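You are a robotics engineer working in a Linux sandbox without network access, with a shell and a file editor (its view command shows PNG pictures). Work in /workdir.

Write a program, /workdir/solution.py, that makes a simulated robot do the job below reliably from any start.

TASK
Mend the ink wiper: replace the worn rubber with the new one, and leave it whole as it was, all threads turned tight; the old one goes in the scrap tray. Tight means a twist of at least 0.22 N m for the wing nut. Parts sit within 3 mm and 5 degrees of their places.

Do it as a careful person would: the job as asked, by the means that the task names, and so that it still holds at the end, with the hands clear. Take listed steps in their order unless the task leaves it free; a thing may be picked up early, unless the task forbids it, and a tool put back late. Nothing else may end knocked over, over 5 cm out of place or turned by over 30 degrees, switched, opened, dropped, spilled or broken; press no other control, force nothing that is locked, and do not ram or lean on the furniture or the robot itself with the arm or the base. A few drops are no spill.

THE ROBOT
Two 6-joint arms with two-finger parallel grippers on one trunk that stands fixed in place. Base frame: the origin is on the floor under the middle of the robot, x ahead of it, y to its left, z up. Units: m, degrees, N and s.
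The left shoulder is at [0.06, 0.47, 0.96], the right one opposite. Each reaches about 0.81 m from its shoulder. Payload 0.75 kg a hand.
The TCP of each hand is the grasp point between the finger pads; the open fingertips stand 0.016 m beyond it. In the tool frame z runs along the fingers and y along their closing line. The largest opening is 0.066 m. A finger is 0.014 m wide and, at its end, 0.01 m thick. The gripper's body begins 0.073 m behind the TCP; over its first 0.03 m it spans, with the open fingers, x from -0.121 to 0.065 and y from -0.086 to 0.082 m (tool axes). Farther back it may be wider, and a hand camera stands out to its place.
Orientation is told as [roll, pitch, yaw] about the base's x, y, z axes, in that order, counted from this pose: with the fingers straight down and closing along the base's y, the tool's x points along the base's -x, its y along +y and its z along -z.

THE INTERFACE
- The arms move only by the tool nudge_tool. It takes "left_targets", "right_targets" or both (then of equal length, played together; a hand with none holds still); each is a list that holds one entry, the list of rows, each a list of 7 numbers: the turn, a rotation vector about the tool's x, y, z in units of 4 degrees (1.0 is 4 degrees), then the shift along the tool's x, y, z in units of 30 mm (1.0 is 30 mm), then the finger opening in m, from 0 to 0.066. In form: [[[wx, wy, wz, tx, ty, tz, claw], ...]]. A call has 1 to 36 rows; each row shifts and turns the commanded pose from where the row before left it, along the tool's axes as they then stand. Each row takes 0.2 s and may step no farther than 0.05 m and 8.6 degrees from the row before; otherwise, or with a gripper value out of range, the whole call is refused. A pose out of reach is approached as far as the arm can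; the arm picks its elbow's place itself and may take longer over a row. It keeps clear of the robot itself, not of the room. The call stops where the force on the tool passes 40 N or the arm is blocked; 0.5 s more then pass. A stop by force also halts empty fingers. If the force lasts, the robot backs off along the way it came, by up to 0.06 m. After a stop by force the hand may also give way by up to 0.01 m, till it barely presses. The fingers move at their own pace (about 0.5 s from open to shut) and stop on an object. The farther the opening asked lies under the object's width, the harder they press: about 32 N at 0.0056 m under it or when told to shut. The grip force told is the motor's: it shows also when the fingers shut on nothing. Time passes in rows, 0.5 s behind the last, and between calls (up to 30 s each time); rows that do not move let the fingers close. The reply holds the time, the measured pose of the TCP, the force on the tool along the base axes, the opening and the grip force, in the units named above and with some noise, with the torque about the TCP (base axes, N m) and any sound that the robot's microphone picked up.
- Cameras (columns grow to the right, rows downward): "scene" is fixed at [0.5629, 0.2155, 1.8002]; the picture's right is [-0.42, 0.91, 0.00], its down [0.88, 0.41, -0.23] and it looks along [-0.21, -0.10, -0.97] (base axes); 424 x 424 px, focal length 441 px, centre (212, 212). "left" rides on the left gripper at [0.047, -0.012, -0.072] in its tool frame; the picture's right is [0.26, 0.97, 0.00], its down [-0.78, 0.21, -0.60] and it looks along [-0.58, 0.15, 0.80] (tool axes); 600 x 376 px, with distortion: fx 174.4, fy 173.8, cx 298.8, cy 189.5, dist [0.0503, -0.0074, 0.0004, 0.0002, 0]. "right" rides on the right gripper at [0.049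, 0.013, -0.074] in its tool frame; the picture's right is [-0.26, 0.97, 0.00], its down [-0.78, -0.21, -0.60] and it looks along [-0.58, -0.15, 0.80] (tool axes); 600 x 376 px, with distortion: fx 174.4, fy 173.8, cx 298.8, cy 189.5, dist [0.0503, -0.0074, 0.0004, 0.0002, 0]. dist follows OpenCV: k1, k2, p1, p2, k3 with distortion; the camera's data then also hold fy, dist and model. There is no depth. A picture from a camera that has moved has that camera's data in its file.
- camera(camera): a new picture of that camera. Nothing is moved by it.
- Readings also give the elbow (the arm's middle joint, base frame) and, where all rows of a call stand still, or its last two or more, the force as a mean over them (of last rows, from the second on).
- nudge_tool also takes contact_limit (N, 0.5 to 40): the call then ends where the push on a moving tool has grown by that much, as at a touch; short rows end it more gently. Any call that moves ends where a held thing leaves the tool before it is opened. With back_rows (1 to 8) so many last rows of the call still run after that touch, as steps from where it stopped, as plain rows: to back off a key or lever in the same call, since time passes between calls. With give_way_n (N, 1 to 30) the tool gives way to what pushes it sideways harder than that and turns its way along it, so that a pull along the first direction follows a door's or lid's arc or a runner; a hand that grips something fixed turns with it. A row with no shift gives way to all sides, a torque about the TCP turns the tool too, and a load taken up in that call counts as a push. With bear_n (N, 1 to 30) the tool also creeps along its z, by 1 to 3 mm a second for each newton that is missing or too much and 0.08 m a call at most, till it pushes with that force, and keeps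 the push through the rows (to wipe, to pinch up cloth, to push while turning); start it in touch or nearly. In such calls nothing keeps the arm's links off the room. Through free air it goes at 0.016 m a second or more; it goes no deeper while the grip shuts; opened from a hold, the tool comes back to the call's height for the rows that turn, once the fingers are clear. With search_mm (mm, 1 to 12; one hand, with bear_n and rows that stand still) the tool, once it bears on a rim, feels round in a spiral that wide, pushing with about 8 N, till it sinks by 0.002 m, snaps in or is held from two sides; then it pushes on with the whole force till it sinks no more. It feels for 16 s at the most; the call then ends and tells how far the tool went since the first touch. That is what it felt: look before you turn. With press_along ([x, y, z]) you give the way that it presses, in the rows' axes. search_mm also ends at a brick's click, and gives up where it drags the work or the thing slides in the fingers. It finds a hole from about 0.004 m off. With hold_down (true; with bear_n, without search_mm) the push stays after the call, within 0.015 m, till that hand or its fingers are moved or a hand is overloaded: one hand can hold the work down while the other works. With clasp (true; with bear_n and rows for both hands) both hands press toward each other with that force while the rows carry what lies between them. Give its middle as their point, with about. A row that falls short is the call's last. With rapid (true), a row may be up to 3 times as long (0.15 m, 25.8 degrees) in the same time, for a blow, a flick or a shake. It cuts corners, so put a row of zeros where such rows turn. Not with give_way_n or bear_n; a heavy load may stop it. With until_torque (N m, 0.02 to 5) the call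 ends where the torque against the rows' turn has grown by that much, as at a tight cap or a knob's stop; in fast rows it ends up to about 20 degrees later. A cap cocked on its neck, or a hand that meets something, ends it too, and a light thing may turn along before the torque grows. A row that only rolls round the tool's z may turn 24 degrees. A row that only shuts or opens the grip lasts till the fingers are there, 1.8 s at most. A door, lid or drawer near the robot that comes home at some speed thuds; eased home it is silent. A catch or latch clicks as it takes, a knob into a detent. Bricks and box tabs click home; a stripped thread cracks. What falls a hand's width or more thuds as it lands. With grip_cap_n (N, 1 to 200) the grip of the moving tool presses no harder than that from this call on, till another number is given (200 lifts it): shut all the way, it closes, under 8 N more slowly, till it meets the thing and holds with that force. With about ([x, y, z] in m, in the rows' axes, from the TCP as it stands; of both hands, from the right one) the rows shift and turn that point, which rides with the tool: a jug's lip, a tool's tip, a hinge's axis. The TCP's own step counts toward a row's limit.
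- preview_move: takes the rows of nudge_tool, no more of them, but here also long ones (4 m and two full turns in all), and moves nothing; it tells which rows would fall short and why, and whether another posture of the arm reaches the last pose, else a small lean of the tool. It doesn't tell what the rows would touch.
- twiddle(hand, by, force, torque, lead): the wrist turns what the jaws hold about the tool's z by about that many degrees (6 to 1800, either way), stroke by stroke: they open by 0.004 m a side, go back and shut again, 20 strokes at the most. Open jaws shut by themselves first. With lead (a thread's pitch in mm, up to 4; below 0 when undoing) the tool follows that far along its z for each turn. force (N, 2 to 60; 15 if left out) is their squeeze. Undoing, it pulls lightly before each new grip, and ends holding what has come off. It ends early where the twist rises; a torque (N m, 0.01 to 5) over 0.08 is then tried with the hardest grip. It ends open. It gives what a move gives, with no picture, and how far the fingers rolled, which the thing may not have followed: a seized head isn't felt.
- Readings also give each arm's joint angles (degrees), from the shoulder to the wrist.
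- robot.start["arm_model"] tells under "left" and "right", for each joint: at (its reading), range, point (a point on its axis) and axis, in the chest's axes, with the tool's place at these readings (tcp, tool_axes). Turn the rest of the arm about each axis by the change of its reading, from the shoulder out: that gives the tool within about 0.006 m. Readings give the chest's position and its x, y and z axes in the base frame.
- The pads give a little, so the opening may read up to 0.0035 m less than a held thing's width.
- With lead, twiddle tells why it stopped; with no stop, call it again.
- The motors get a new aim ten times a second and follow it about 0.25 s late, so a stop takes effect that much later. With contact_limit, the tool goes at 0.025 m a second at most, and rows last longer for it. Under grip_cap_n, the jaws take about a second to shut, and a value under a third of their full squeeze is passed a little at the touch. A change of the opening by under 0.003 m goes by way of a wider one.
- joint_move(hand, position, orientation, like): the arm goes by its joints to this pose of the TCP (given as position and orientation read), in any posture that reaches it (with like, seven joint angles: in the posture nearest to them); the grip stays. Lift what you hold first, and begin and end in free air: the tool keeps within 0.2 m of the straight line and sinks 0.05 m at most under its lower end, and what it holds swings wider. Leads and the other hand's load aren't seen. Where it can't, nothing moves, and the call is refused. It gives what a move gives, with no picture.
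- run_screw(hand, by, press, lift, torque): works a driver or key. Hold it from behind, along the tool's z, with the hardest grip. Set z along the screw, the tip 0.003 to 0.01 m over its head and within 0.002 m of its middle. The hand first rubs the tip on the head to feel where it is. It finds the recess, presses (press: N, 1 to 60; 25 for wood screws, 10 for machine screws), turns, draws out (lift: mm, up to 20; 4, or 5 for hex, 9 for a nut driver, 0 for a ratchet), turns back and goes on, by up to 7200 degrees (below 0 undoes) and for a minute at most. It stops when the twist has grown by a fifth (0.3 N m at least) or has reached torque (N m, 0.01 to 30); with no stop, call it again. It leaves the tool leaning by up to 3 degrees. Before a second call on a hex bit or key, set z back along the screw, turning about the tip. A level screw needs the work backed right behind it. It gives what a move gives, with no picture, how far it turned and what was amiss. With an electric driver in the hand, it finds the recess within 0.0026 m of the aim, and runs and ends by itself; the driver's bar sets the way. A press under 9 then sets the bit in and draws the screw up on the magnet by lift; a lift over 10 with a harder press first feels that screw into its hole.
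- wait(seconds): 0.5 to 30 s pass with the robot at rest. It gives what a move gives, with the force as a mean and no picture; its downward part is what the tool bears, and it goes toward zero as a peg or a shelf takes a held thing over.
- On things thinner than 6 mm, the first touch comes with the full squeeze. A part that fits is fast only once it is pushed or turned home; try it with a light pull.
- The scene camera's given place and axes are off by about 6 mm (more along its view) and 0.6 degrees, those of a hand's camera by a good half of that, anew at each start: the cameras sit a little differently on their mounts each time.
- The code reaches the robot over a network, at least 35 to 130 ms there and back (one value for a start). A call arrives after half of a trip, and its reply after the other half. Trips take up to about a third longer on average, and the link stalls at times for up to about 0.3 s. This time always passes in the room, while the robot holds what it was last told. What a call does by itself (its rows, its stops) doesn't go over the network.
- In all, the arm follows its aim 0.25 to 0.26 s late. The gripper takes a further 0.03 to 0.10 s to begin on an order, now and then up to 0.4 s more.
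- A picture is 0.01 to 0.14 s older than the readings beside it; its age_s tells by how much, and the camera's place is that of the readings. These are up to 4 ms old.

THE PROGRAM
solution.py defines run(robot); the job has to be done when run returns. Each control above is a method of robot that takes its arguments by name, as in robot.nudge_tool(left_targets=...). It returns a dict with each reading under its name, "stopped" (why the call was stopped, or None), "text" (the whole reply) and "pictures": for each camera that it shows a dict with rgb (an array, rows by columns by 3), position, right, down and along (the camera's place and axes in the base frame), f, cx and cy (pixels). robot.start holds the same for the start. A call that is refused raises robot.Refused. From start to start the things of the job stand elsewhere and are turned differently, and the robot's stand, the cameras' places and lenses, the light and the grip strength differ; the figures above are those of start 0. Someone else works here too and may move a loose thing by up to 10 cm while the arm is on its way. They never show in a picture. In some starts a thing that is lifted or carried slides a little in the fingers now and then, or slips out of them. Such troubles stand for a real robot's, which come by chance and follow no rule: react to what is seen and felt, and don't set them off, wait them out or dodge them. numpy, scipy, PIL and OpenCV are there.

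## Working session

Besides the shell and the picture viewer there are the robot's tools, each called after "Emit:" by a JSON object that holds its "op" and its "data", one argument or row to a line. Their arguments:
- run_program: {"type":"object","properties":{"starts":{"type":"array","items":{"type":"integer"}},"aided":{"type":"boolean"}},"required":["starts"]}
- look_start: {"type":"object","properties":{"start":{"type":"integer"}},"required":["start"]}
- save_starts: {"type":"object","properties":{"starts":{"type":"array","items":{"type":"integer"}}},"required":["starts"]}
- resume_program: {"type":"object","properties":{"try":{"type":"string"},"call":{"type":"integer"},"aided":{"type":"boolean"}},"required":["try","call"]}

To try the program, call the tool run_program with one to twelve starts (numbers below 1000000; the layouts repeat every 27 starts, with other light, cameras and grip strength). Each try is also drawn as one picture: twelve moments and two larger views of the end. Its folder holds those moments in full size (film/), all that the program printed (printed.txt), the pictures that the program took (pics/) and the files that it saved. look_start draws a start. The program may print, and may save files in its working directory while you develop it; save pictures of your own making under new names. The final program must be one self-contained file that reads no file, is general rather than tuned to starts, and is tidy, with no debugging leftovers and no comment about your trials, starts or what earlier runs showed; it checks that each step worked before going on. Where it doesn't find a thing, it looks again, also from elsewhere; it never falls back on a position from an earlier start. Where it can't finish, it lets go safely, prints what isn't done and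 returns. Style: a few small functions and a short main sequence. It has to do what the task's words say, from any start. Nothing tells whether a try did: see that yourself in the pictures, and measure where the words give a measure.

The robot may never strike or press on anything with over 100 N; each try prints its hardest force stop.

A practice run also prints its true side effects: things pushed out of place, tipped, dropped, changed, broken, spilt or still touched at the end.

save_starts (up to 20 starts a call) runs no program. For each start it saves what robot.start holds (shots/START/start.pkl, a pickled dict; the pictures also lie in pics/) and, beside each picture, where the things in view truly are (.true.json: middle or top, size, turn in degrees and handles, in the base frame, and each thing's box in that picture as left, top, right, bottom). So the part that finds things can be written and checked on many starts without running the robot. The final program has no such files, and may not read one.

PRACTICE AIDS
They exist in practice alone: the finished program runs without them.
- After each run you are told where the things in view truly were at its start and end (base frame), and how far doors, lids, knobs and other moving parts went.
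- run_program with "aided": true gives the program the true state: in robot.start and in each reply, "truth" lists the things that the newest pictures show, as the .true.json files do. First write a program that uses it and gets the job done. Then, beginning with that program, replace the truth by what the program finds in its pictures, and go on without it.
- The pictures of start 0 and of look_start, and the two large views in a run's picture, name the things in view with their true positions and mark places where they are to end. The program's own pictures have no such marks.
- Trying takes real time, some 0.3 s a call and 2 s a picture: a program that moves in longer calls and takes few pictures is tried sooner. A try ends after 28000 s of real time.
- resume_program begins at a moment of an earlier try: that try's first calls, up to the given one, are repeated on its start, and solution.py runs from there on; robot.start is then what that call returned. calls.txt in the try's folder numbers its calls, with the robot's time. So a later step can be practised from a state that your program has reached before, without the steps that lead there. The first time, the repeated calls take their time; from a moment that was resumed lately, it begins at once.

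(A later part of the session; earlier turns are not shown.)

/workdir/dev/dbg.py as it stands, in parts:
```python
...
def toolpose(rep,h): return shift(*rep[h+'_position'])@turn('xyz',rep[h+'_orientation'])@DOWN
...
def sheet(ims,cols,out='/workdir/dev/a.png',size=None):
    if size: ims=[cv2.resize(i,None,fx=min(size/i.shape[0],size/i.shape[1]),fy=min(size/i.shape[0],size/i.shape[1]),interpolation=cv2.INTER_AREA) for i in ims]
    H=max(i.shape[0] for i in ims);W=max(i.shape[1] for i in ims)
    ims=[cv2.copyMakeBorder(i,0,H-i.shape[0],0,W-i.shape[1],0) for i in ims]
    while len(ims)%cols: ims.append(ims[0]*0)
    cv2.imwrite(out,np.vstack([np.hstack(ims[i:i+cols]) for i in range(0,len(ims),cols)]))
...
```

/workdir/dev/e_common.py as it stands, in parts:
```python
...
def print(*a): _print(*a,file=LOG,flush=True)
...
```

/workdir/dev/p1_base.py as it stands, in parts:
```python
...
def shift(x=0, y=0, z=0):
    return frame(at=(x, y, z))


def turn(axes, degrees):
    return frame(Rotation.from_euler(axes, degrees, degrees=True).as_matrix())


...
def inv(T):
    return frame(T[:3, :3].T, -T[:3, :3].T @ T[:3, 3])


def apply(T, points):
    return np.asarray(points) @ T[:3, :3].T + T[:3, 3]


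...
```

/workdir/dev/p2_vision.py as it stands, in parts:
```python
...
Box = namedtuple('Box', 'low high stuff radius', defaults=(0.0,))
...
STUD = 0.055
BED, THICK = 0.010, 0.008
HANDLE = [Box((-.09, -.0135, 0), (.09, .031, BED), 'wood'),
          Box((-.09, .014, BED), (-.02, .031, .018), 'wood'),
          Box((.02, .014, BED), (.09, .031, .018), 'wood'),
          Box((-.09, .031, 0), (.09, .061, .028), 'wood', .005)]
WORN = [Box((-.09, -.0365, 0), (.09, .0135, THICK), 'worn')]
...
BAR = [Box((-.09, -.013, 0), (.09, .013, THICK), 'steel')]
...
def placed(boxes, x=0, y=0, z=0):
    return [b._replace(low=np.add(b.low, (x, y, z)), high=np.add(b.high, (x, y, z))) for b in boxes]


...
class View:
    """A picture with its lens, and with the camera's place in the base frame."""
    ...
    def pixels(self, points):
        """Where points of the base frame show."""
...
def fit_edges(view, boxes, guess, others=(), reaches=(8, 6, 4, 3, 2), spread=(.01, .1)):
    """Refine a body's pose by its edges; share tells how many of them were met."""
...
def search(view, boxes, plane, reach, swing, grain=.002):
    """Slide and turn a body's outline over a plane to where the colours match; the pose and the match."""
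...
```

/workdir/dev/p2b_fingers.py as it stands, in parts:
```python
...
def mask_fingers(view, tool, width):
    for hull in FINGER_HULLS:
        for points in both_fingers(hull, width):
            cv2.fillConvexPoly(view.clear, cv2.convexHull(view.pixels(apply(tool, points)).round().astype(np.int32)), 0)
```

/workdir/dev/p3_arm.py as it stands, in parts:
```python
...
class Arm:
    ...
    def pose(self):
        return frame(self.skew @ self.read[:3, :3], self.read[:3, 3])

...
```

```bash
cd /workdir/dev; cat e10.py e11.py e12.py; cat an15.py an16.py; ls ../runs ../shots | head -70; python - <<'E'
import pickle
L=pickle.load(open('lay.pkl','rb'))
print(type(L), len(L))
k=list(L)[0] if isinstance(L,dict) else 0
for n,t in L[k].items(): print(n,t)
E
```

```text
def rolls(q,a,b):
    n=int(abs(b-a)/23)+1
    return [np.r_[q[:5],np.radians(a+(b-a)*(i+1)/n)] for i in range(n)]
def brief(a):
    r=a.robot.camera(camera='left')
    print('   truth',*[f"{t['name'].split()[-1]} {np.round(np.array(t['centre'])*1000).astype(int)} y{t.get('yaw')} t{t.get('tilt')};" for t in r['truth'] if t['name'] in('wiper handle','wing nut')])
    return r
def run(robot):
    st=pickle.load(open('/workdir/shots/3/start.pkl','rb')); now=robot.wait(seconds=.5); robot.start=st
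    a=Arm(robot,'left'); a.note(now); a.command=a.q; a.opening=.046
    a.mount=shift(z=-.00146)@dict(pickle.load(open('/workdir/dev/mounts.pkl','rb')))[(3,'left')]
    a.skew=Rotation.from_rotvec([4.4,-4.3,0],degrees=True).as_matrix()
    r=np.degrees(a.q[5]); a.send(rolls(a.command,r,r+178),[.046]*8); r+=178
    W=shift(.384,.026,BENCH)@turn('z',-76); v=a.look(); W,m=search(v,FULL,W,.03,8); W=fit_edges(v,FULL,W,reaches=(8,8,6,4,3,2,2)).pose; W=level(a,W); W=refit(a,W)
    a.go(shift(z=.004)@a.pose); a.grip(0); G=inv(W)@a.pose; say(a,'grip',W@shift(-STUD,0,.046)@turn('z',90)@DOWN)
    a.go(W@shift(z=.02)@G,pace=.005); say(a,'up',W@G); brief(a)
    W=refit(a,W)
    for h in np.arange(.015,-.0061,-.003):
        a.go(W@shift(z=h)@G,rest=0); say(a,'down',W@G)
    brief(a)
    for k in range(15):
        q=a.command
        a.send([q]+rolls(q,r,r-180),[0]*9,until_torque=.12); say(a,f'stroke{k}',W@G)
        if k%3==0 or k>9: brief(a)
        if a.reply['stopped']: break
        q=a.command; a.send([q]+rolls(q,r-180,r),[.046]*9)
    print(a.reply['text'])
    for k in range(10):
        q=a.command; a.send([q-np.radians([0,0,0,0,0,3])],[0]); say(a,'tight',W@G)
        if k%3==0: brief(a)
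def run(robot):
    a=Arm(robot,'left'); b=Arm(robot,'right')
    b.go(shift(.3,-.35,1.0)@DOWN)
    t=thing(robot.start,'clamp bar')[0]; W=shift(*t['centre'][:2],BENCH)@turn('z',t['yaw'])
    depth={-75:0,-113:.006,-35:.012}.get(t['yaw'],.018)
    a.go(W@shift(0,.03,.13)@turn('z',90)@DOWN); print(a.calibrate())
    v=a.look(); W,m=search(v,FULL,W,.04,8); W=fit_edges(v,FULL,W,reaches=(8,8,6,4,3,2,2)).pose; W=level(a,W)
    G=shift(-STUD,0,.026+.006+.016)@turn('z',90)@DOWN
    a.go(W@shift(z=.04)@G,.05); W=level(a,refit(a,W))
    for h in np.arange(.03,-.001,-.005):
        a.go(W@shift(z=h)@G,rest=0)
        if abs(h-.01)<1e-4: W=refit(a,W)
    a.send([a.q],[.05]); a.grip(0); P=a.pose; r0=a.q[5]
    def out(tag): print(tag,f'roll {np.degrees(a.q[5]-r0):.1f} lead {np.degrees(a.command[5]-a.q[5]):.2f}',six(inv(P)@a.pose)[:3],a.force,a.reply['left_torque'][2],round(a.width*1000,1),tr(a)[:80],[l for l in a.reply['text'].split('\\n') if 'sound' in l])
    for d in [2]*6+[10]*3+[-10]*2:
        a.send([a.command+np.radians([0,0,0,0,0,d])],[0]); out('undo')
    down=np.linalg.solve(a.forward(a.q)[1],[0,0,-1,0,0,0])
    for k in range(int(depth/.003+.5)):
        a.send([a.command+down*.003],[0]); out('press')
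    for d in [-5]*2+[-3]*14:
        a.send([a.command+np.radians([0,0,0,0,0,d])],[0]); out('do')
    a.send([a.q],[0]); out('relax'); a.grip(.05); out('open'); a.look(); a.grip(.05); out('open')
def run(robot):
    a=Arm(robot,'left'); b=Arm(robot,'right')
    b.go(shift(.3,-.35,1.0)@DOWN)
    t=thing(robot.start,'clamp bar')[0]; W=shift(*t['centre'][:2],BENCH)@turn('z',t['yaw'])
    tip,force={-75:(.003,12),-113:(.0095,25),-35:(.0095,15)}.get(t['yaw'],(.004,14))
    a.go(W@shift(-.05,.02,.13)@turn('z',90)@DOWN); print(a.calibrate(),tip,force)
    v=a.look(); W,m=search(v,FULL,W,.04,8); W=fit_edges(v,FULL,W,reaches=(8,8,6,4,3,2,2)).pose; W=level(a,W)
    G=shift(-STUD,0,.026+tip+.016)@turn('z',180)@DOWN
    a.go(W@shift(z=.04)@G,.03); W=level(a,refit(a,W))
    for h in np.arange(.03,-.001,-.005):
        a.go(W@shift(z=h+.001)@G,rest=0)
        if abs(h-.01)<1e-4: W=refit(a,W)
    say(a,'at',W@G)
    a.send([a.q],[.03]); a.grip(0); P=a.pose; r0=a.q[5]; a.look()
    def out(tag): print(tag,f'roll {np.degrees(a.q[5]-r0):.1f} lead {np.degrees(a.command[5]-a.q[5]):.2f}',six(inv(P)@a.pose)[:3].round(1),a.force[2],a.reply['left_torque'][2],round(a.width*1000,1),[t['yaw'] for t in a.reply['truth'] if t['name'] in ('wiper handle','wing nut')][:2],*[l for l in a.reply['text'].split('\n') if not l.startswith(('left','right','chest','t:','truth'))])
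    down=np.linalg.solve(a.forward(a.q)[1],[0,0,-1,0,0,0])
    for k in range(12):
        a.send([a.command+down*.003],[0]); out('press')
        if a.force[2]>force: break
    for d in [-4]*28:
        a.send([a.command+np.radians([0,0,0,0,0,d*k/2]) for k in (1,2)],[0]*2); out('do')
    a.look()
    for d in [4]*6:
        a.send([a.command+np.radians([0,0,0,0,0,d*k/2]) for k in (1,2)],[0]*2); out('undo')
    a.send([a.q],[0]); out('relax'); a.grip(.05); out('open')
exec(open('dbg.py').read())
S={'L':np.array([.06,.47]),'R':np.array([.06,-.47])}
LAY={}
for s in range(27):
    T={}
    for f in glob.glob(f'../shots/{s}/pics/*.true.json'):
        for t in json.load(open(f))['things']: T[t['name']]=t
    b=T['clamp bar']; W=shift(*b['centre'][:2],.75)@turn('z',b['yaw']); LAY[s]=T
    n=apply(W,[[-STUD,0,0],[0,0,0],[STUD,0,0]])[:,:2]; d=lambda p,k:np.round(np.linalg.norm(np.array(p)[...,:2]-S[k],axis=-1)*1000).astype(int)
    def rel(k): 
        t=T.get(k); return (np.round(np.array(t['centre'][:2])*100).astype(int),int(t['yaw'])) if t else None
    print(f'{s:2d}',rel('clamp bar'),'L',d(n,'L'),'R',d(n,'R'),'tray',rel('scrap tray'),d(T['scrap tray']['centre'],'L'),'new',rel('new rubber'),T['new rubber']['tilt'],d(T['new rubber']['centre'],'R'),'brd',rel('spares board'))
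pickle.dump(LAY,open('lay.pkl','wb'))
exec(open('dbg.py').read())
LAY=pickle.load(open('lay.pkl','rb')); ims=[]
for s,k in ((0,'spares board'),(5,'spares board'),(7,'spares board'),(13,'spares board'),(9,'spares board'),(22,'spares board'),(17,'spares board'),(0,'scrap tray')):
    d=pickle.load(open(f'../shots/{s}/start.pkl','rb')); v=View(d['pictures']['scene']); t=LAY[s][k]
    rgb,_=plan(v,shift(*t['centre'][:2],.762)@turn('z',t['yaw']),(.15,.15),.001); im=np.clip(rgb[:,:,::-1]*1.3,0,255).astype(np.uint8).copy()
    for i in range(0,301,50): cv2.line(im,(i,0),(i,8),(0,255,255)); cv2.line(im,(0,i),(8,i),(0,255,255))
    ims.append(im)
sheet(ims,4)
print(sorted((round(T['new rubber']['centre'][2]*1000),T['new rubber']['tilt'],s) for s,T in LAY.items()))
../runs:
003_start0
004_start0
005_start0
006_start10
007_start1
007_start14
007_start16
007_start3
007_start4
008_start0
008_start1
008_start3
009_start14
010_start3
011_start3
012_start3
013_start1
013_start10
013_start14
013_start3
014_start1
014_start14
014_start3

../shots:
0
1
10
11
12
13
14
15
16
17
18
19
2
20
21
22
23
24
25
26
3
4
5
6
7
8
9
<class 'dict'> 27
wiper handle {'name': 'wiper handle', 'centre': [0.492, 0.048, 0.767], 'size': [0.18, 0.075, 0.033], 'yaw': -92.0, 'tilt': 0, 'foot_top_z': [0.75, 0.783], 'box': [179, 146, 263, 183]}
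new rubber {'name': 'new rubber', 'centre': [0.415, 0.43, 0.771], 'size': [0.18, 0.05, 0.008], 'yaw': -156.0, 'tilt': 8, 'foot_top_z': [0.758, 0.784], 'box': [375, 129, 407, 189]}
clamp bar {'name': 'clamp bar', 'centre': [0.469, 0.049, 0.772], 'size': [0.18, 0.026, 0.008], 'yaw': -92.0, 'tilt': 0, 'foot_top_z': [0.768, 0.776], 'box': [175, 133, 266, 168]}
wing nut {'name': 'wing nut', 'centre': [0.467, -0.006, 0.785], 'size': [0.034, 0.015, 0.019], 'yaw': -92.0, 'tilt': 0, 'foot_top_z': [0.776, 0.795], 'box': [182, 142, 199, 148]}
worn rubber {'name': 'worn rubber', 'centre': [0.458, 0.05, 0.764], 'size': [0.18, 0.05, 0.008], 'yaw': -92.0, 'tilt': 0, 'foot_top_z': [0.76, 0.768], 'box': [176, 121, 268, 157]}
tray {'name': 'tray', 'top': [0.466, -0.15, 0.754], 'size': [0.104, 0.224], 'yaw': -83.0}
scrap tray {'name': 'scrap tray', 'centre': [0.466, -0.15, 0.765], 'size': [0.11, 0.23, 0.03], 'yaw': -83.0, 'tilt': 0, 'foot_top_z': [0.75, 0.78], 'box': [23, 40, 158, 155]}
spares board {'name': 'spares board', 'centre': [0.417, 0.368, 0.759], 'size': [0.22, 0.16, 0.018], 'yaw': -93.0, 'tilt': 0, 'foot_top_z': [0.75, 0.768], 'box': [309, 111, 424, 186]}
```

View /workdir/start0/pics/000_scene.png

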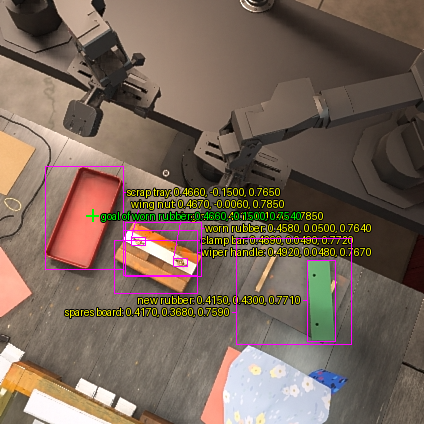

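```bash
cd /workdir/dev; python an15.py; cat mont.py crop.py; cat ../runs/011_start3/calls.txt | head -30; ls ../runs/011_start3 ../runs/011_start3/pics
```

```text
 0 (array([47,  5]), -92) L [550 587 626] R [706 661 617] tray (array([ 47, -15]), -83) 741 new (array([42, 43]), -156) 8 967 brd (array([42, 37]), -93)
 1 (array([42,  0]), -35) L [540 592 645] R [589 589 594] tray (array([ 35, -26]), -104) 783 new (array([29, 23]), -122) 4 739 brd (array([33, 25]), -103)
 2 (array([46,  2]), -114) L [581 601 625] R [691 638 585] tray (array([ 48, -18]), -81) 776 new (array([53, 16]), 179) 13 788 brd (array([43, 28]), -89)
 3 (array([38,  3]), -75) L [497 548 600] R [631 593 557] tray (array([ 43, -17]), -77) 738 new (array([42, 33]), -117) 0 876 brd (array([40, 33]), -85)
 4 (array([38,  3]), -75) L [499 549 601] R [632 594 559] tray (array([ 44, -18]), -82) 756 new (array([47, 24]), -48) 0 820 brd (array([45, 33]), -104)
 5 (array([55, 13]), -88) L [560 591 626] R [815 773 732] tray (array([ 52, -12]), -95) 745 new (array([44, 17]), 103) 0 744 brd (array([49, 40]), -93)
 6 (array([43,  3]), -86) L [534 578 623] R [663 620 580] tray (array([ 41, -23]), -113) 781 new (array([46, 26]), 143) 0 833 brd (array([38, 28]), -73)
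 7 (array([48,  8]), -103) L [548 573 602] R [742 692 642] tray (array([59, -9]), -89) 774 new (array([51, 34]), 22) 6 927 brd (array([55, 38]), -107)
 8 (array([42, -6]), -48) L [582 637 691] R [555 546 542] tray (array([ 34, -27]), -93) 792 new (array([37, 30]), 89) 0 825 brd (array([34, 22]), -85)
 9 (array([50,  7]), -130) L [597 597 601] R [753 698 643] tray (array([ 58, -17]), -104) 823 new (array([59, 28]), 166) 15 919 brd (array([55, 33]), -87)
10 (array([38, 17]), -93) L [409 442 480] R [763 712 662] tray (array([46, -6]), -84) 663 new (array([38, 39]), 83) 12 922 brd (array([45, 41]), -78)
11 (array([50, 10]), -110) L [560 577 599] R [768 716 663] tray (array([ 52, -16]), -77) 785 new (array([48, 33]), -179) 0 899 brd (array([49, 35]), -104)
12 (array([42, -6]), -43) L [591 644 698] R [547 543 544] tray (array([ 42, -33]), -81) 874 new (array([29, 12]), 91) 24 629 brd (array([37, 22]), -93)
13 (array([44,  7]), -77) L [502 548 596] R [700 662 626] tray (array([ 54, -13]), -105) 767 new (array([54, 39]), -16) 0 982 brd (array([47, 37]), -101)
14 (array([41,  0]), -113) L [560 585 615] R [640 587 534] tray (array([ 48, -19]), -83) 783 new (array([44, 32]), -129) 4 875 brd None
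15 (array([45, -7]), -106) L [636 668 704] R [610 561 514] tray (array([ 43, -28]), -107) 836 new (array([41, 22]), -121) 4 774 brd (array([36, 22]), -94)
16 (array([41,  2]), -43) L [513 567 622] R [611 601 596] tray (array([ 41, -18]), -106) 736 new (array([34, 28]), 94) 5 803 brd (array([38, 31]), -97)
17 (array([47, 10]), -65) L [507 557 608] R [730 702 677] tray (array([ 47, -15]), -73) 738 new (array([45, 45]), -152) 13 997 brd (array([45, 36]), -96)
18 (array([ 40, -11]), -103) L [638 676 717] R [543 495 449] tray (array([ 40, -33]), -73) 866 new (array([37, 15]), -117) 5 694 brd (array([40, 18]), -96)
19 (array([44,  9]), -130) L [531 533 541] R [732 678 623] tray (array([ 40, -18]), -79) 735 new (array([40, 39]), 158) 6 926 brd (array([39, 34]), -82)
20 (array([41,  8]), -90) L [484 524 566] R [698 651 605] tray (array([ 40, -18]), -91) 729 new (array([33, 32]), -91) 5 835 brd (array([36, 36]), -96)
21 (array([48, -6]), -104) L [645 677 712] R [640 593 547] tray (array([ 46, -30]), -73) 866 new (array([42, 22]), -117) 4 785 brd (array([44, 20]), -83)
22 (array([44,  3]), -71) L [530 580 632] R [664 632 603] tray (array([ 48, -22]), -115) 808 new (array([51, 27]), 92) 15 865 brd (array([44, 28]), -98)
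23 (array([ 42, -12]), -42) L [637 689 742] R [499 499 506] tray (array([ 45, -33]), -86) 890 new (array([46, 16]), -86) 4 749 brd (array([44, 20]), -101)
24 (array([46,  7]), -87) L [527 566 608] R [714 671 630] tray (array([ 41, -18]), -105) 741 new (array([42, 31]), 120) 4 856 brd (array([39, 31]), -105)
25 (array([52, 11]), -71) L [540 586 632] R [771 740 712] tray (array([ 46, -12]), -94) 720 new (array([39, 35]), 139) 8 882 brd (array([43, 40]), -97)
26 (array([ 48, -12]), -120) L [710 731 756] R [599 547 496] tray (array([ 43, -32]), -97) 872 new (array([40,  9]), -105) 0 655 brd (array([37, 16]), -85)
import sys,cv2,numpy as np
# mont.py out cols scale files...
out,cols,sc=sys.argv[1],int(sys.argv[2]),float(sys.argv[3])
ims=[]
for f in sys.argv[4:]:
    im=cv2.imread(f); im=cv2.resize(im,None,fx=sc,fy=sc,interpolation=cv2.INTER_CUBIC if sc>1 else cv2.INTER_AREA)
    cv2.putText(im,f.split('/')[-1][:-4],(5,16),0,0.55,(0,255,255),1); ims.append(im)
H=max(i.shape[0] for i in ims);W=max(i.shape[1] for i in ims)
ims=[cv2.copyMakeBorder(i,0,H-i.shape[0],0,W-i.shape[1],0) for i in ims]
while len(ims)%cols: ims.append(ims[0]*0)
cv2.imwrite(out,np.vstack([np.hstack(ims[i:i+cols]) for i in range(0,len(ims),cols)]))
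import sys,cv2,numpy as np
# crop.py out scale file x0 y0 x1 y1 [file x0 ...]
out,sc=sys.argv[1],float(sys.argv[2]); a=sys.argv[3:]; ims=[]
while a:
    f=a[0]; x0,y0,x1,y1=map(int,a[1:5]); a=a[5:]
    im=cv2.resize(cv2.imread(f)[y0:y1,x0:x1],None,fx=sc,fy=sc,interpolation=cv2.INTER_CUBIC)
    for x in range((x0+19)//20*20,x1,20): cv2.putText(im,str(x),(int((x-x0+.5)*sc),12),0,0.4,(0,255,255),1); cv2.line(im,(int((x-x0+.5)*sc),0),(int((x-x0+.5)*sc),6),(0,255,255))
    for y in range((y0+19)//20*20,y1,20): cv2.putText(im,str(y),(8,int((y-y0+.5)*sc)),0,0.4,(0,255,255),1); cv2.line(im,(0,int((y-y0+.5)*sc)),(6,int((y-y0+.5)*sc)),(0,255,255))
    ims.append(im)
H=max(i.shape[0] for i in ims)
cv2.imwrite(out,np.hstack([cv2.copyMakeBorder(i,0,H-i.shape[0],0,4,0) for i in ims]))
1 2.9 s nudge_tool
2 5.3 s nudge_tool
3 6.6 s nudge_tool
4 6.7 s camera
5 7.9 s nudge_tool
6 8.1 s camera
7 9.3 s nudge_tool
8 9.4 s camera
9 10.4 s camera
10 12.2 s nudge_tool
11 12.3 s camera
12 13.3 s nudge_tool
13 14.1 s nudge_tool
14 14.9 s nudge_tool
15 15.8 s nudge_tool
16 16.6 s nudge_tool
17 16.7 s camera
18 17.9 s nudge_tool
19 18.7 s nudge_tool
20 19.6 s nudge_tool
21 21.8 s nudge_tool
22 24.7 s nudge_tool
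23 24.8 s camera
24 27.5 s nudge_tool
25 30.3 s nudge_tool
26 30.4 s camera
27 33.1 s nudge_tool
28 35.9 s nudge_tool
29 36.0 s camera
30 38.7 s nudge_tool
../runs/011_start3:
calls.txt
film
film.png
pics
printed.txt
solution.py

../runs/011_start3/pics:
000_left.json
000_left.png
000_right.json
000_right.png
000_scene.json
000_scene.png
005_left.json
005_left.png
007_left.json
007_left.png
009_left.json
009_left.png
010_left.json
010_left.png
013_left.json
013_left.png
019_left.json
019_left.png
027_scene.json
027_scene.png
031_scene.json
031_scene.png
035_scene.json
035_scene.png
039_scene.json
039_scene.png
043_scene.json
043_scene.png
047_scene.json
047_scene.png
051_scene.json
051_scene.png
055_scene.json
055_scene.png
059_scene.json
059_scene.png
060_left.json
060_left.png
064_scene.json
064_scene.png
065_left.json
065_left.png
069_scene.json
069_scene.png
070_left.json
070_left.png
074_scene.json
074_scene.png
075_left.json
075_left.png
079_scene.json
079_scene.png
080_left.json
080_left.png
084_scene.json
084_scene.png
085_left.json
085_left.png
089_scene.json
089_scene.png
090_left.json
090_left.png
094_scene.json
094_scene.png
095_left.json
095_left.png
098_scene.json
098_scene.png
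099_left.json
099_left.png
102_scene.json
102_scene.png
103_left.json
103_left.png
105_scene.json
105_scene.png
106_left.json
106_left.png
```

View /workdir/dev/m0.png

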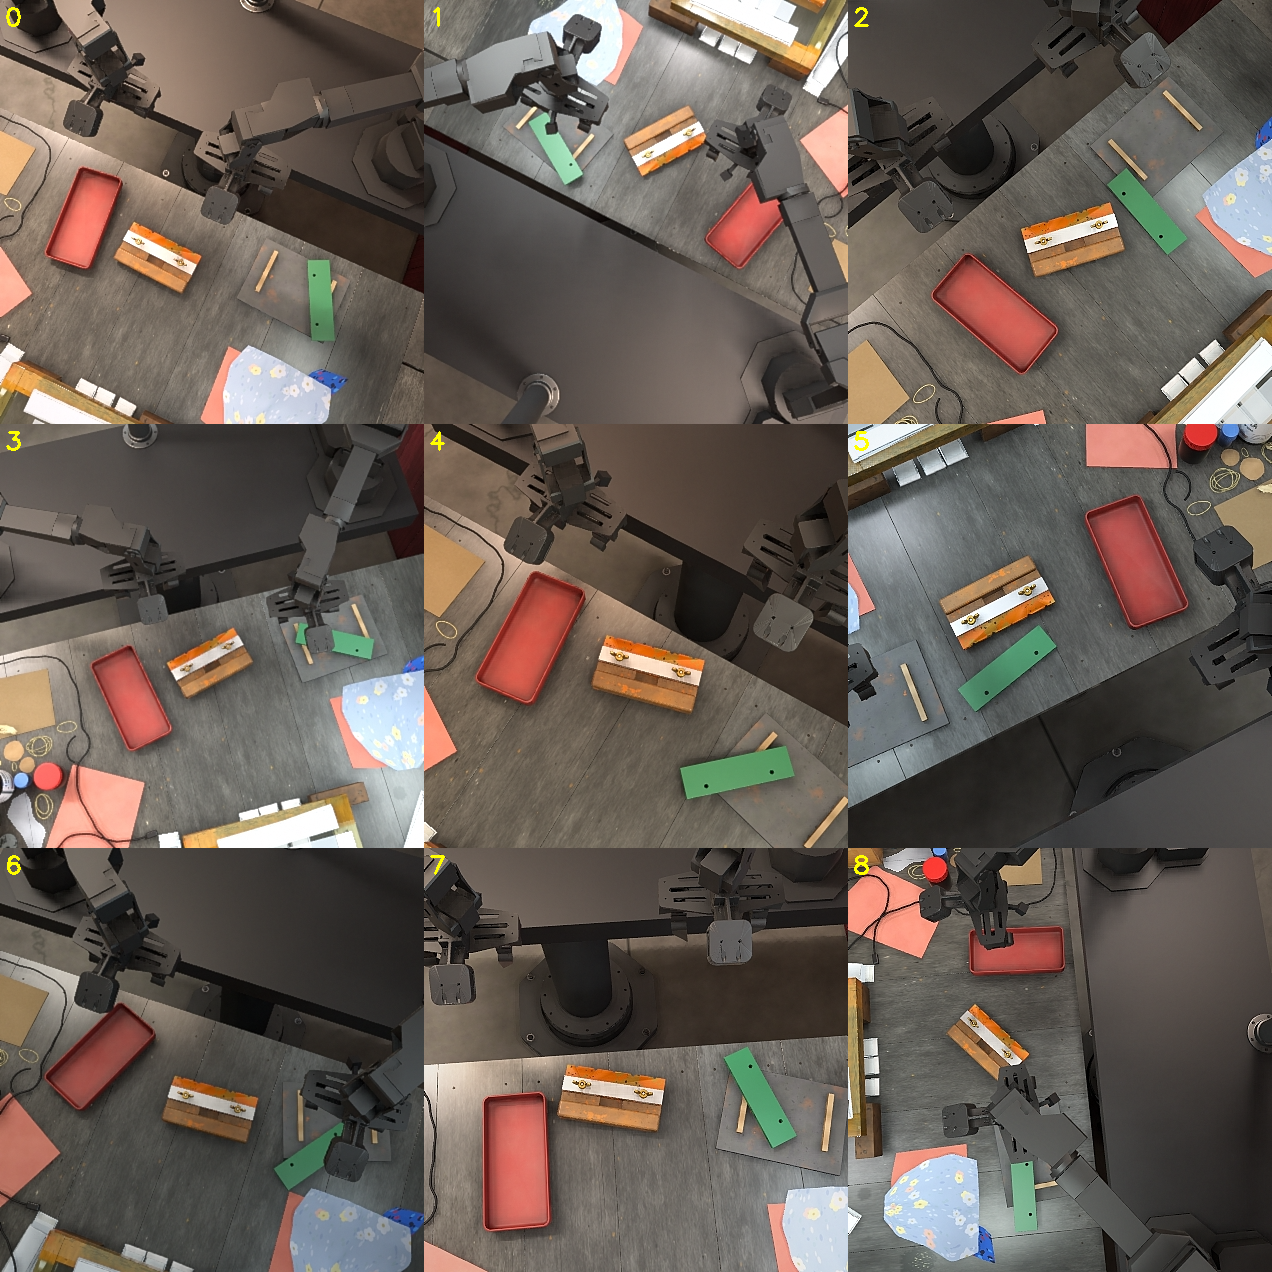

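```bash
cd /workdir/dev; ls ../runs/010_start3/pics ../runs/012_start3/pics ../runs/014_start3/pics ../runs/014_start14/pics | grep png | tr '\n' ' '; python mont.py a.png 2 1.2 ../runs/011_start3/pics/010_left.png ../runs/011_start3/pics/019_left.png ../runs/011_start3/pics/060_left.png ../runs/011_start3/pics/106_left.png
```

```text
000_left.png 000_right.png 000_scene.png 005_left.png 007_left.png 009_left.png 010_left.png 013_left.png 015_left.png 020_left.png 025_left.png 028_scene.png 031_left.png 036_scene.png 037_left.png 109_left.png 112_left.png 113_left.png 118_left.png 119_left.png 129_left.png 131_left.png 136_left.png 140_left.png 144_left.png 149_left.png 000_left.png 000_right.png 000_scene.png 005_left.png 007_left.png 009_left.png 010_left.png 013_left.png 019_left.png 025_left.png 070_left.png 000_left.png 000_right.png 000_scene.png 005_left.png 007_left.png 009_left.png 010_left.png 013_left.png 020_left.png 026_left.png 065_left.png 
```

View /workdir/dev/a.png

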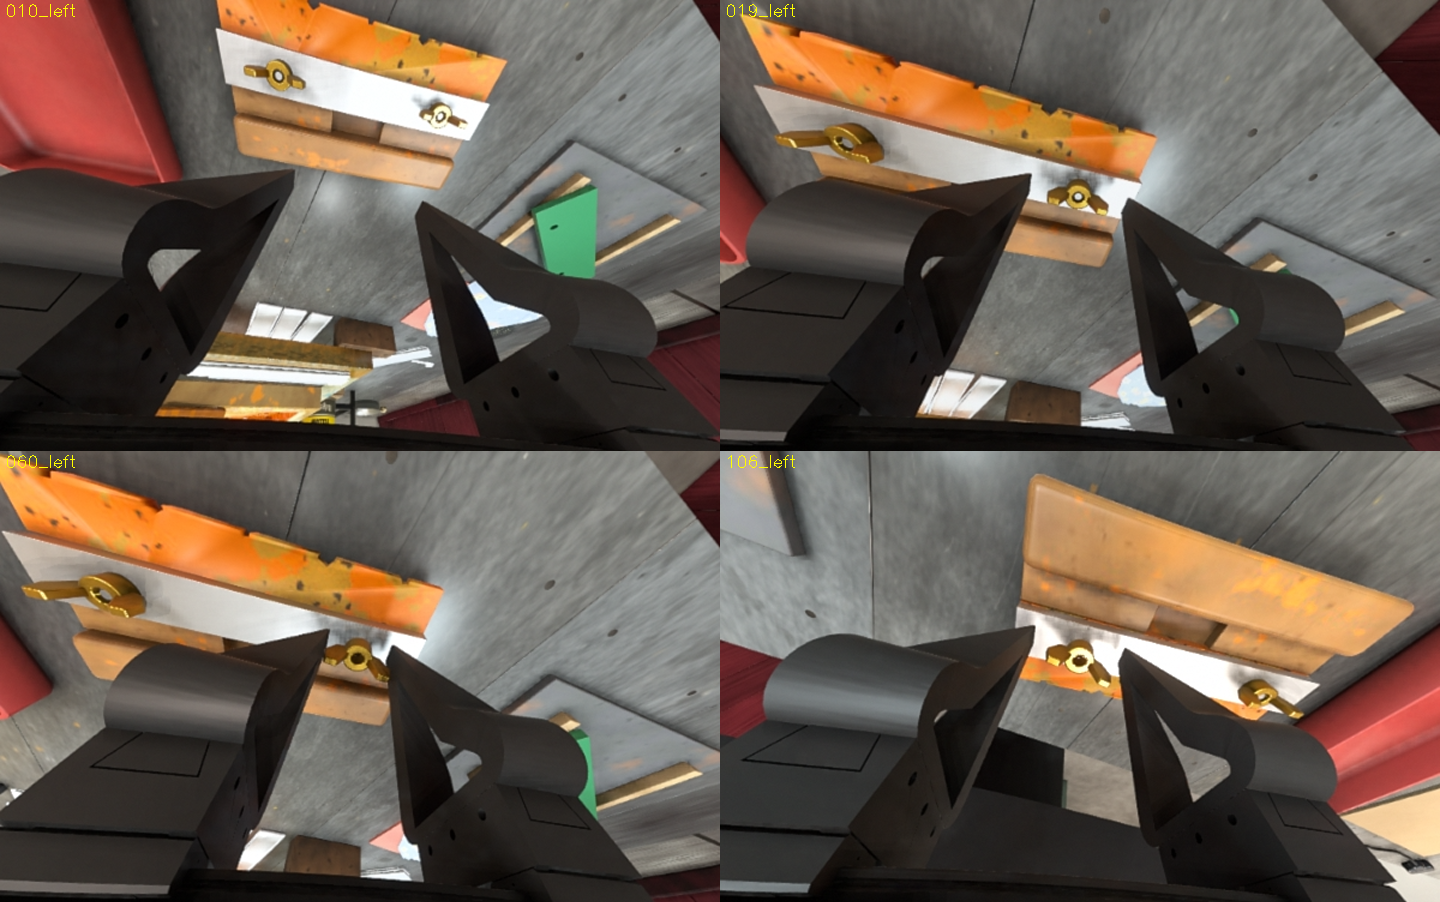

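```bash
cd /workdir/dev; python crop.py a.png 5 ../runs/011_start3/pics/060_left.png 10 80 130 150 ../runs/011_start3/pics/060_left.png 255 140 335 210 ../runs/014_start3/pics/020_left.png 240 130 340 220; cp a.png b.png; python mont.py a.png 3 .85 ../runs/014_start3/pics/020_left.png ../runs/014_start3/pics/026_left.png ../runs/010_start3/pics/{118,129,136,149}_left.png; python - <<'E'
import cv2,numpy as np
a=cv2.imread('a.png');b=cv2.imread('b.png')
W=max(a.shape[1],b.shape[1]); p=lambda i:cv2.copyMakeBorder(i,0,0,0,W-i.shape[1],0)
cv2.imwrite('a.png',np.vstack([p(b),p(a)]))
E
cat ../runs/011_start3/pics/060_left.json | head -c 900
```

```text
{"position": [0.3321, 0.0574, 0.8754], "right": [-0.5553, 0.8312, -0.0291], "down": [0.693, 0.4816, 0.5365], "along": [0.4599, 0.2777, -0.8434], "f": 174.4, "cx": 298.8, "cy": 189.5, "fy": 173.8, "dist": [0.0503, -0.0074, 0.0004, 0.0002, 0], "model": "radial", "age_s": 0.04}[ WARN:0@0.049] global loadsave.cpp:275 findDecoder imread_('../runs/010_start3/pics/118_left.png'): can't open/read file: check file path/integrity
Traceback (most recent call last):
  File "/workdir/dev/mont.py", line 6, in <module>
    im=cv2.imread(f); im=cv2.resize(im,None,fx=sc,fy=sc,interpolation=cv2.INTER_CUBIC if sc>1 else cv2.INTER_AREA)
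                         ~~~~~~~~~~^^^^^^^^^^^^^^^^^^^^^^^^^^^^^^^^^^^^^^^^^^^^^^^^^^^^^^^^^^^^^^^^^^^^^^^^^^^^^^^
cv2.error: OpenCV(4.12.0) /io/opencv/modules/imgproc/src/resize.cpp:4208: error: (-215:Assertion failed) !ssize.empty() in function 'resize'
```

View /workdir/dev/a.png

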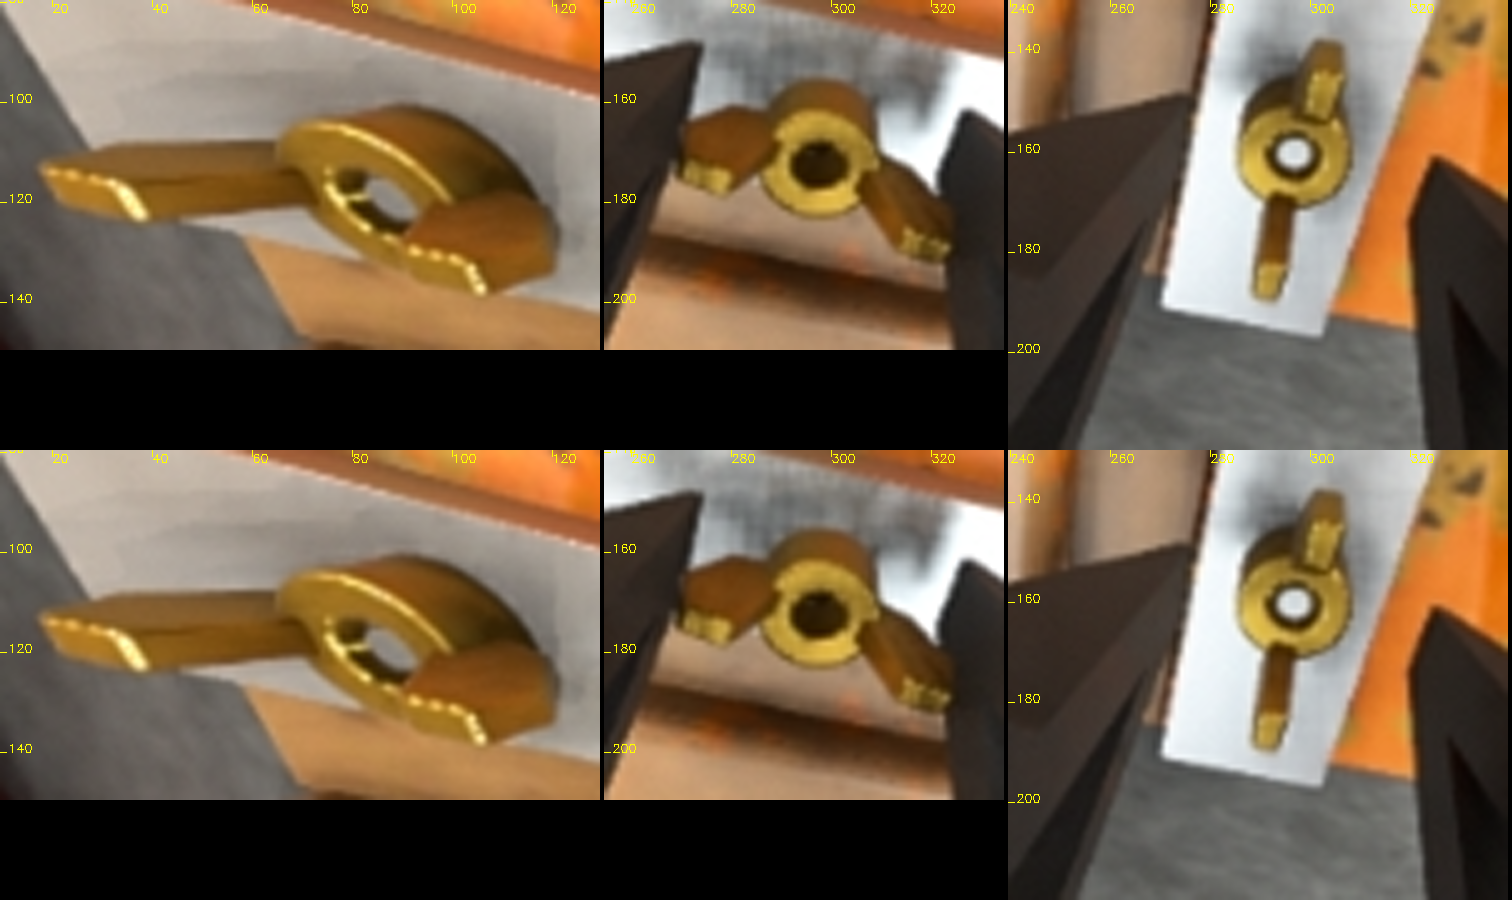

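```bash
cd /workdir/dev; cat >> dbg.py <<'E'
def load(path):
    d=json.load(open(path[:-4]+'.json')); d['rgb']=cv2.imread(path)[:,:,::-1]; return View(d)
E
cat > an17.py <<'E'
exec(open('dbg.py').read())
from scipy.optimize import minimize
WHOLE=HANDLE+placed(WORN,z=BED)+placed(BAR,z=BED+THICK)
NUTBOX=[Box((-.017,-.008,0),(.017,.008,.019),'hidden')]
FULL=WHOLE+placed(NUTBOX,STUD,0,.026)+placed(NUTBOX,-STUD,0,.026)
LAY=pickle.load(open('lay.pkl','rb'))
data=[]
for run,s,n,w in (('011',3,10,.066),('011',3,13,.046),('011',3,19,.046),('014',3,20,.03),('014',14,13,.03),('014',1,13,.03),('014',14,10,.066)):
    p=f'../runs/{run}_start{s}/pics/{n:03d}_left.png'
    v=load(p); d=pickle.load(open(f'../shots/{s}/start.pkl','rb')); told=inv(toolpose(d,'left'))@View(d['pictures']['left']).pose
    M=dict(pickle.load(open('mounts.pkl','rb'))).get((s,'left'),told); tool=v.pose@inv(told); v.pose=tool@M; mask_fingers(v,tool,w)
    b=LAY[s]['clamp bar']; W=shift(*b['centre'][:2],.75)@turn('z',b['yaw'])
    W,m=search(v,FULL,W,.04,8); f=fit_edges(v,FULL,W,reaches=(8,8,6,4,3,2,2)); print(p,f.share)
    data.append((v,f.pose))
pickle.dump([(v.rgb,v.clear,v.pose,v.focal,v.centre,v.dist,W) for v,W in data],open('nutdata.pkl','wb'))
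def brass(v):
    r,g,b=np.moveaxis(v.rgb,-1,0)
    return np.clip((.42-(b+4)/(r+8))/.12,-1,1)
ims=[]
for v,W in data:
    for x in (-STUD,STUD):
        c=v.pixels(apply(W,[x,0,.034])).astype(int)
        if c[0]<50 or c[0]>550 or c[1]<45: continue
        sl=np.s_[c[1]-45:c[1]+45,c[0]-50:c[0]+50]
        ims.append(cv2.resize(np.vstack([v.rgb[sl][:,:,::-1],np.repeat((brass(v)[sl][...,None]+1)*127,3,2)]).astype(np.uint8),None,fx=2,fy=2))
sheet(ims,7)
E
python an17.py
```

```text
../runs/011_start3/pics/010_left.png 0.9155470249520153
../runs/011_start3/pics/013_left.png 0.9441978440076093
../runs/011_start3/pics/019_left.png 0.9294871794871794
../runs/014_start3/pics/020_left.png 0.8169734151329243
../runs/014_start14/pics/013_left.png 0.9110169491525424Traceback (most recent call last):
  File "/workdir/dev/an17.py", line 10, in <module>
    v=load(p); d=pickle.load(open(f'../shots/{s}/start.pkl','rb')); told=inv(toolpose(d,'left'))@View(d['pictures']['left']).pose
  File "<string>", line 26, in load
FileNotFoundError: [Errno 2] No such file or directory: '../runs/014_start1/pics/013_left.json'
```

View /workdir/dev/a.png

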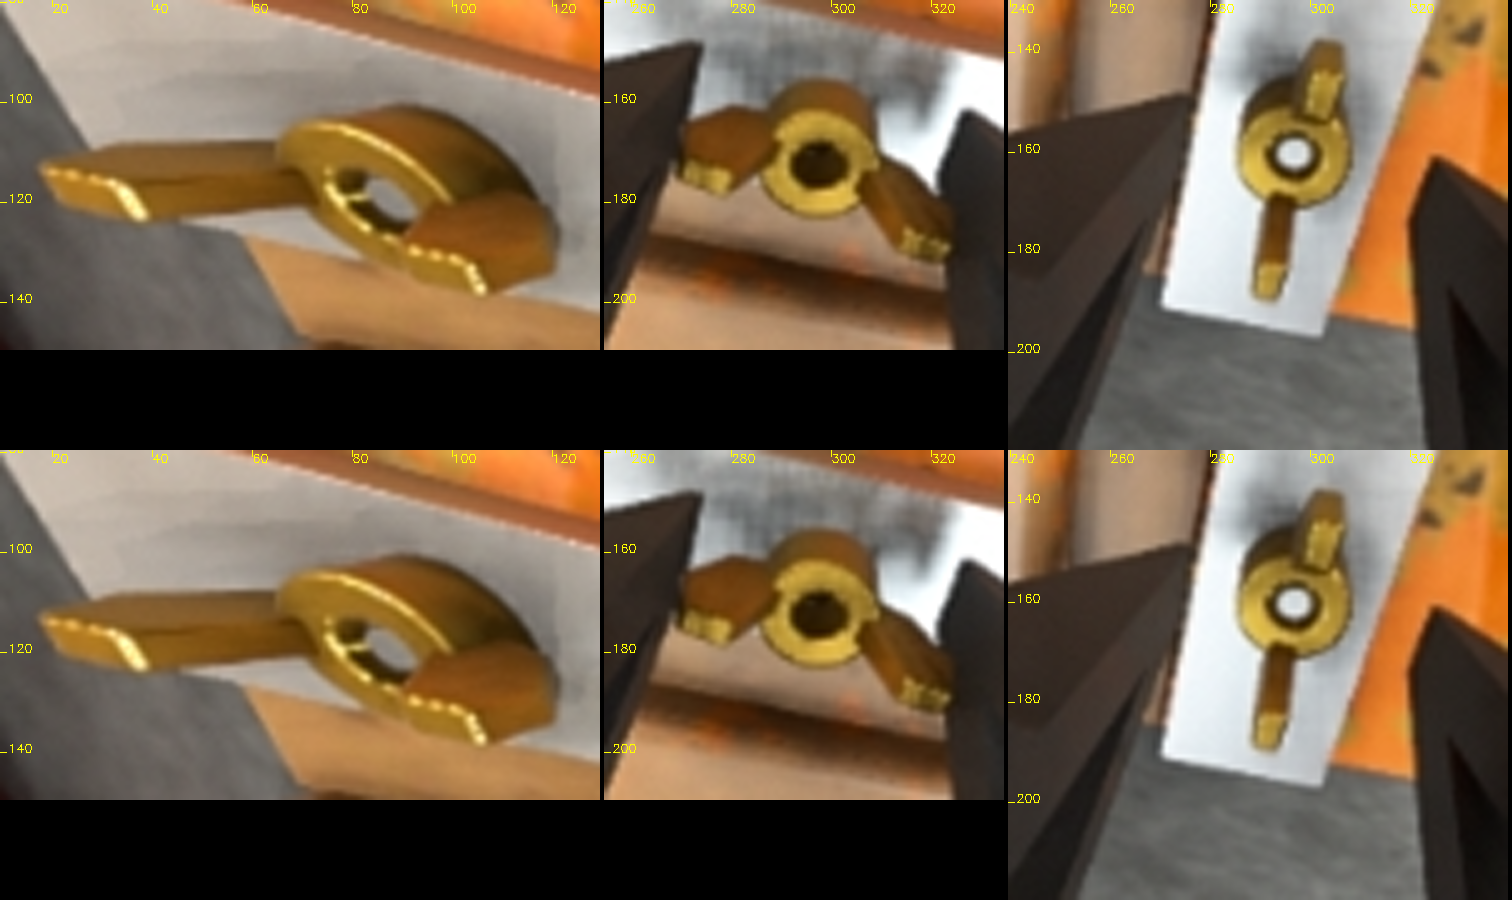

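```bash
cd /workdir/dev; ls ../runs/013_start{1,10,14}/pics ../runs/014_start1/pics | grep 'left.png\|right.png' | tr '\n' ' '; sed -i "s/('014',1,13,.03),/('013',10,13,.05),/" an17.py; python an17.py
```

```text
000_left.png 000_right.png 005_left.png 007_left.png 009_left.png 010_left.png 013_left.png 019_left.png 063_left.png 000_left.png 000_right.png 005_left.png 007_left.png 009_left.png 010_left.png 013_left.png 019_left.png 066_left.png 000_left.png 000_right.png 000_left.png 000_right.png 005_left.png 007_left.png 009_left.png 010_left.png 014_left.png 021_left.png 026_left.png 067_left.png ../runs/011_start3/pics/010_left.png 0.9155470249520153
../runs/011_start3/pics/013_left.png 0.9441978440076093
../runs/011_start3/pics/019_left.png 0.9294871794871794
../runs/014_start3/pics/020_left.png 0.8169734151329243
../runs/014_start14/pics/013_left.png 0.9110169491525424
../runs/013_start10/pics/013_left.png 0.9111479028697573
../runs/014_start14/pics/010_left.png 0.9787535410764873
```

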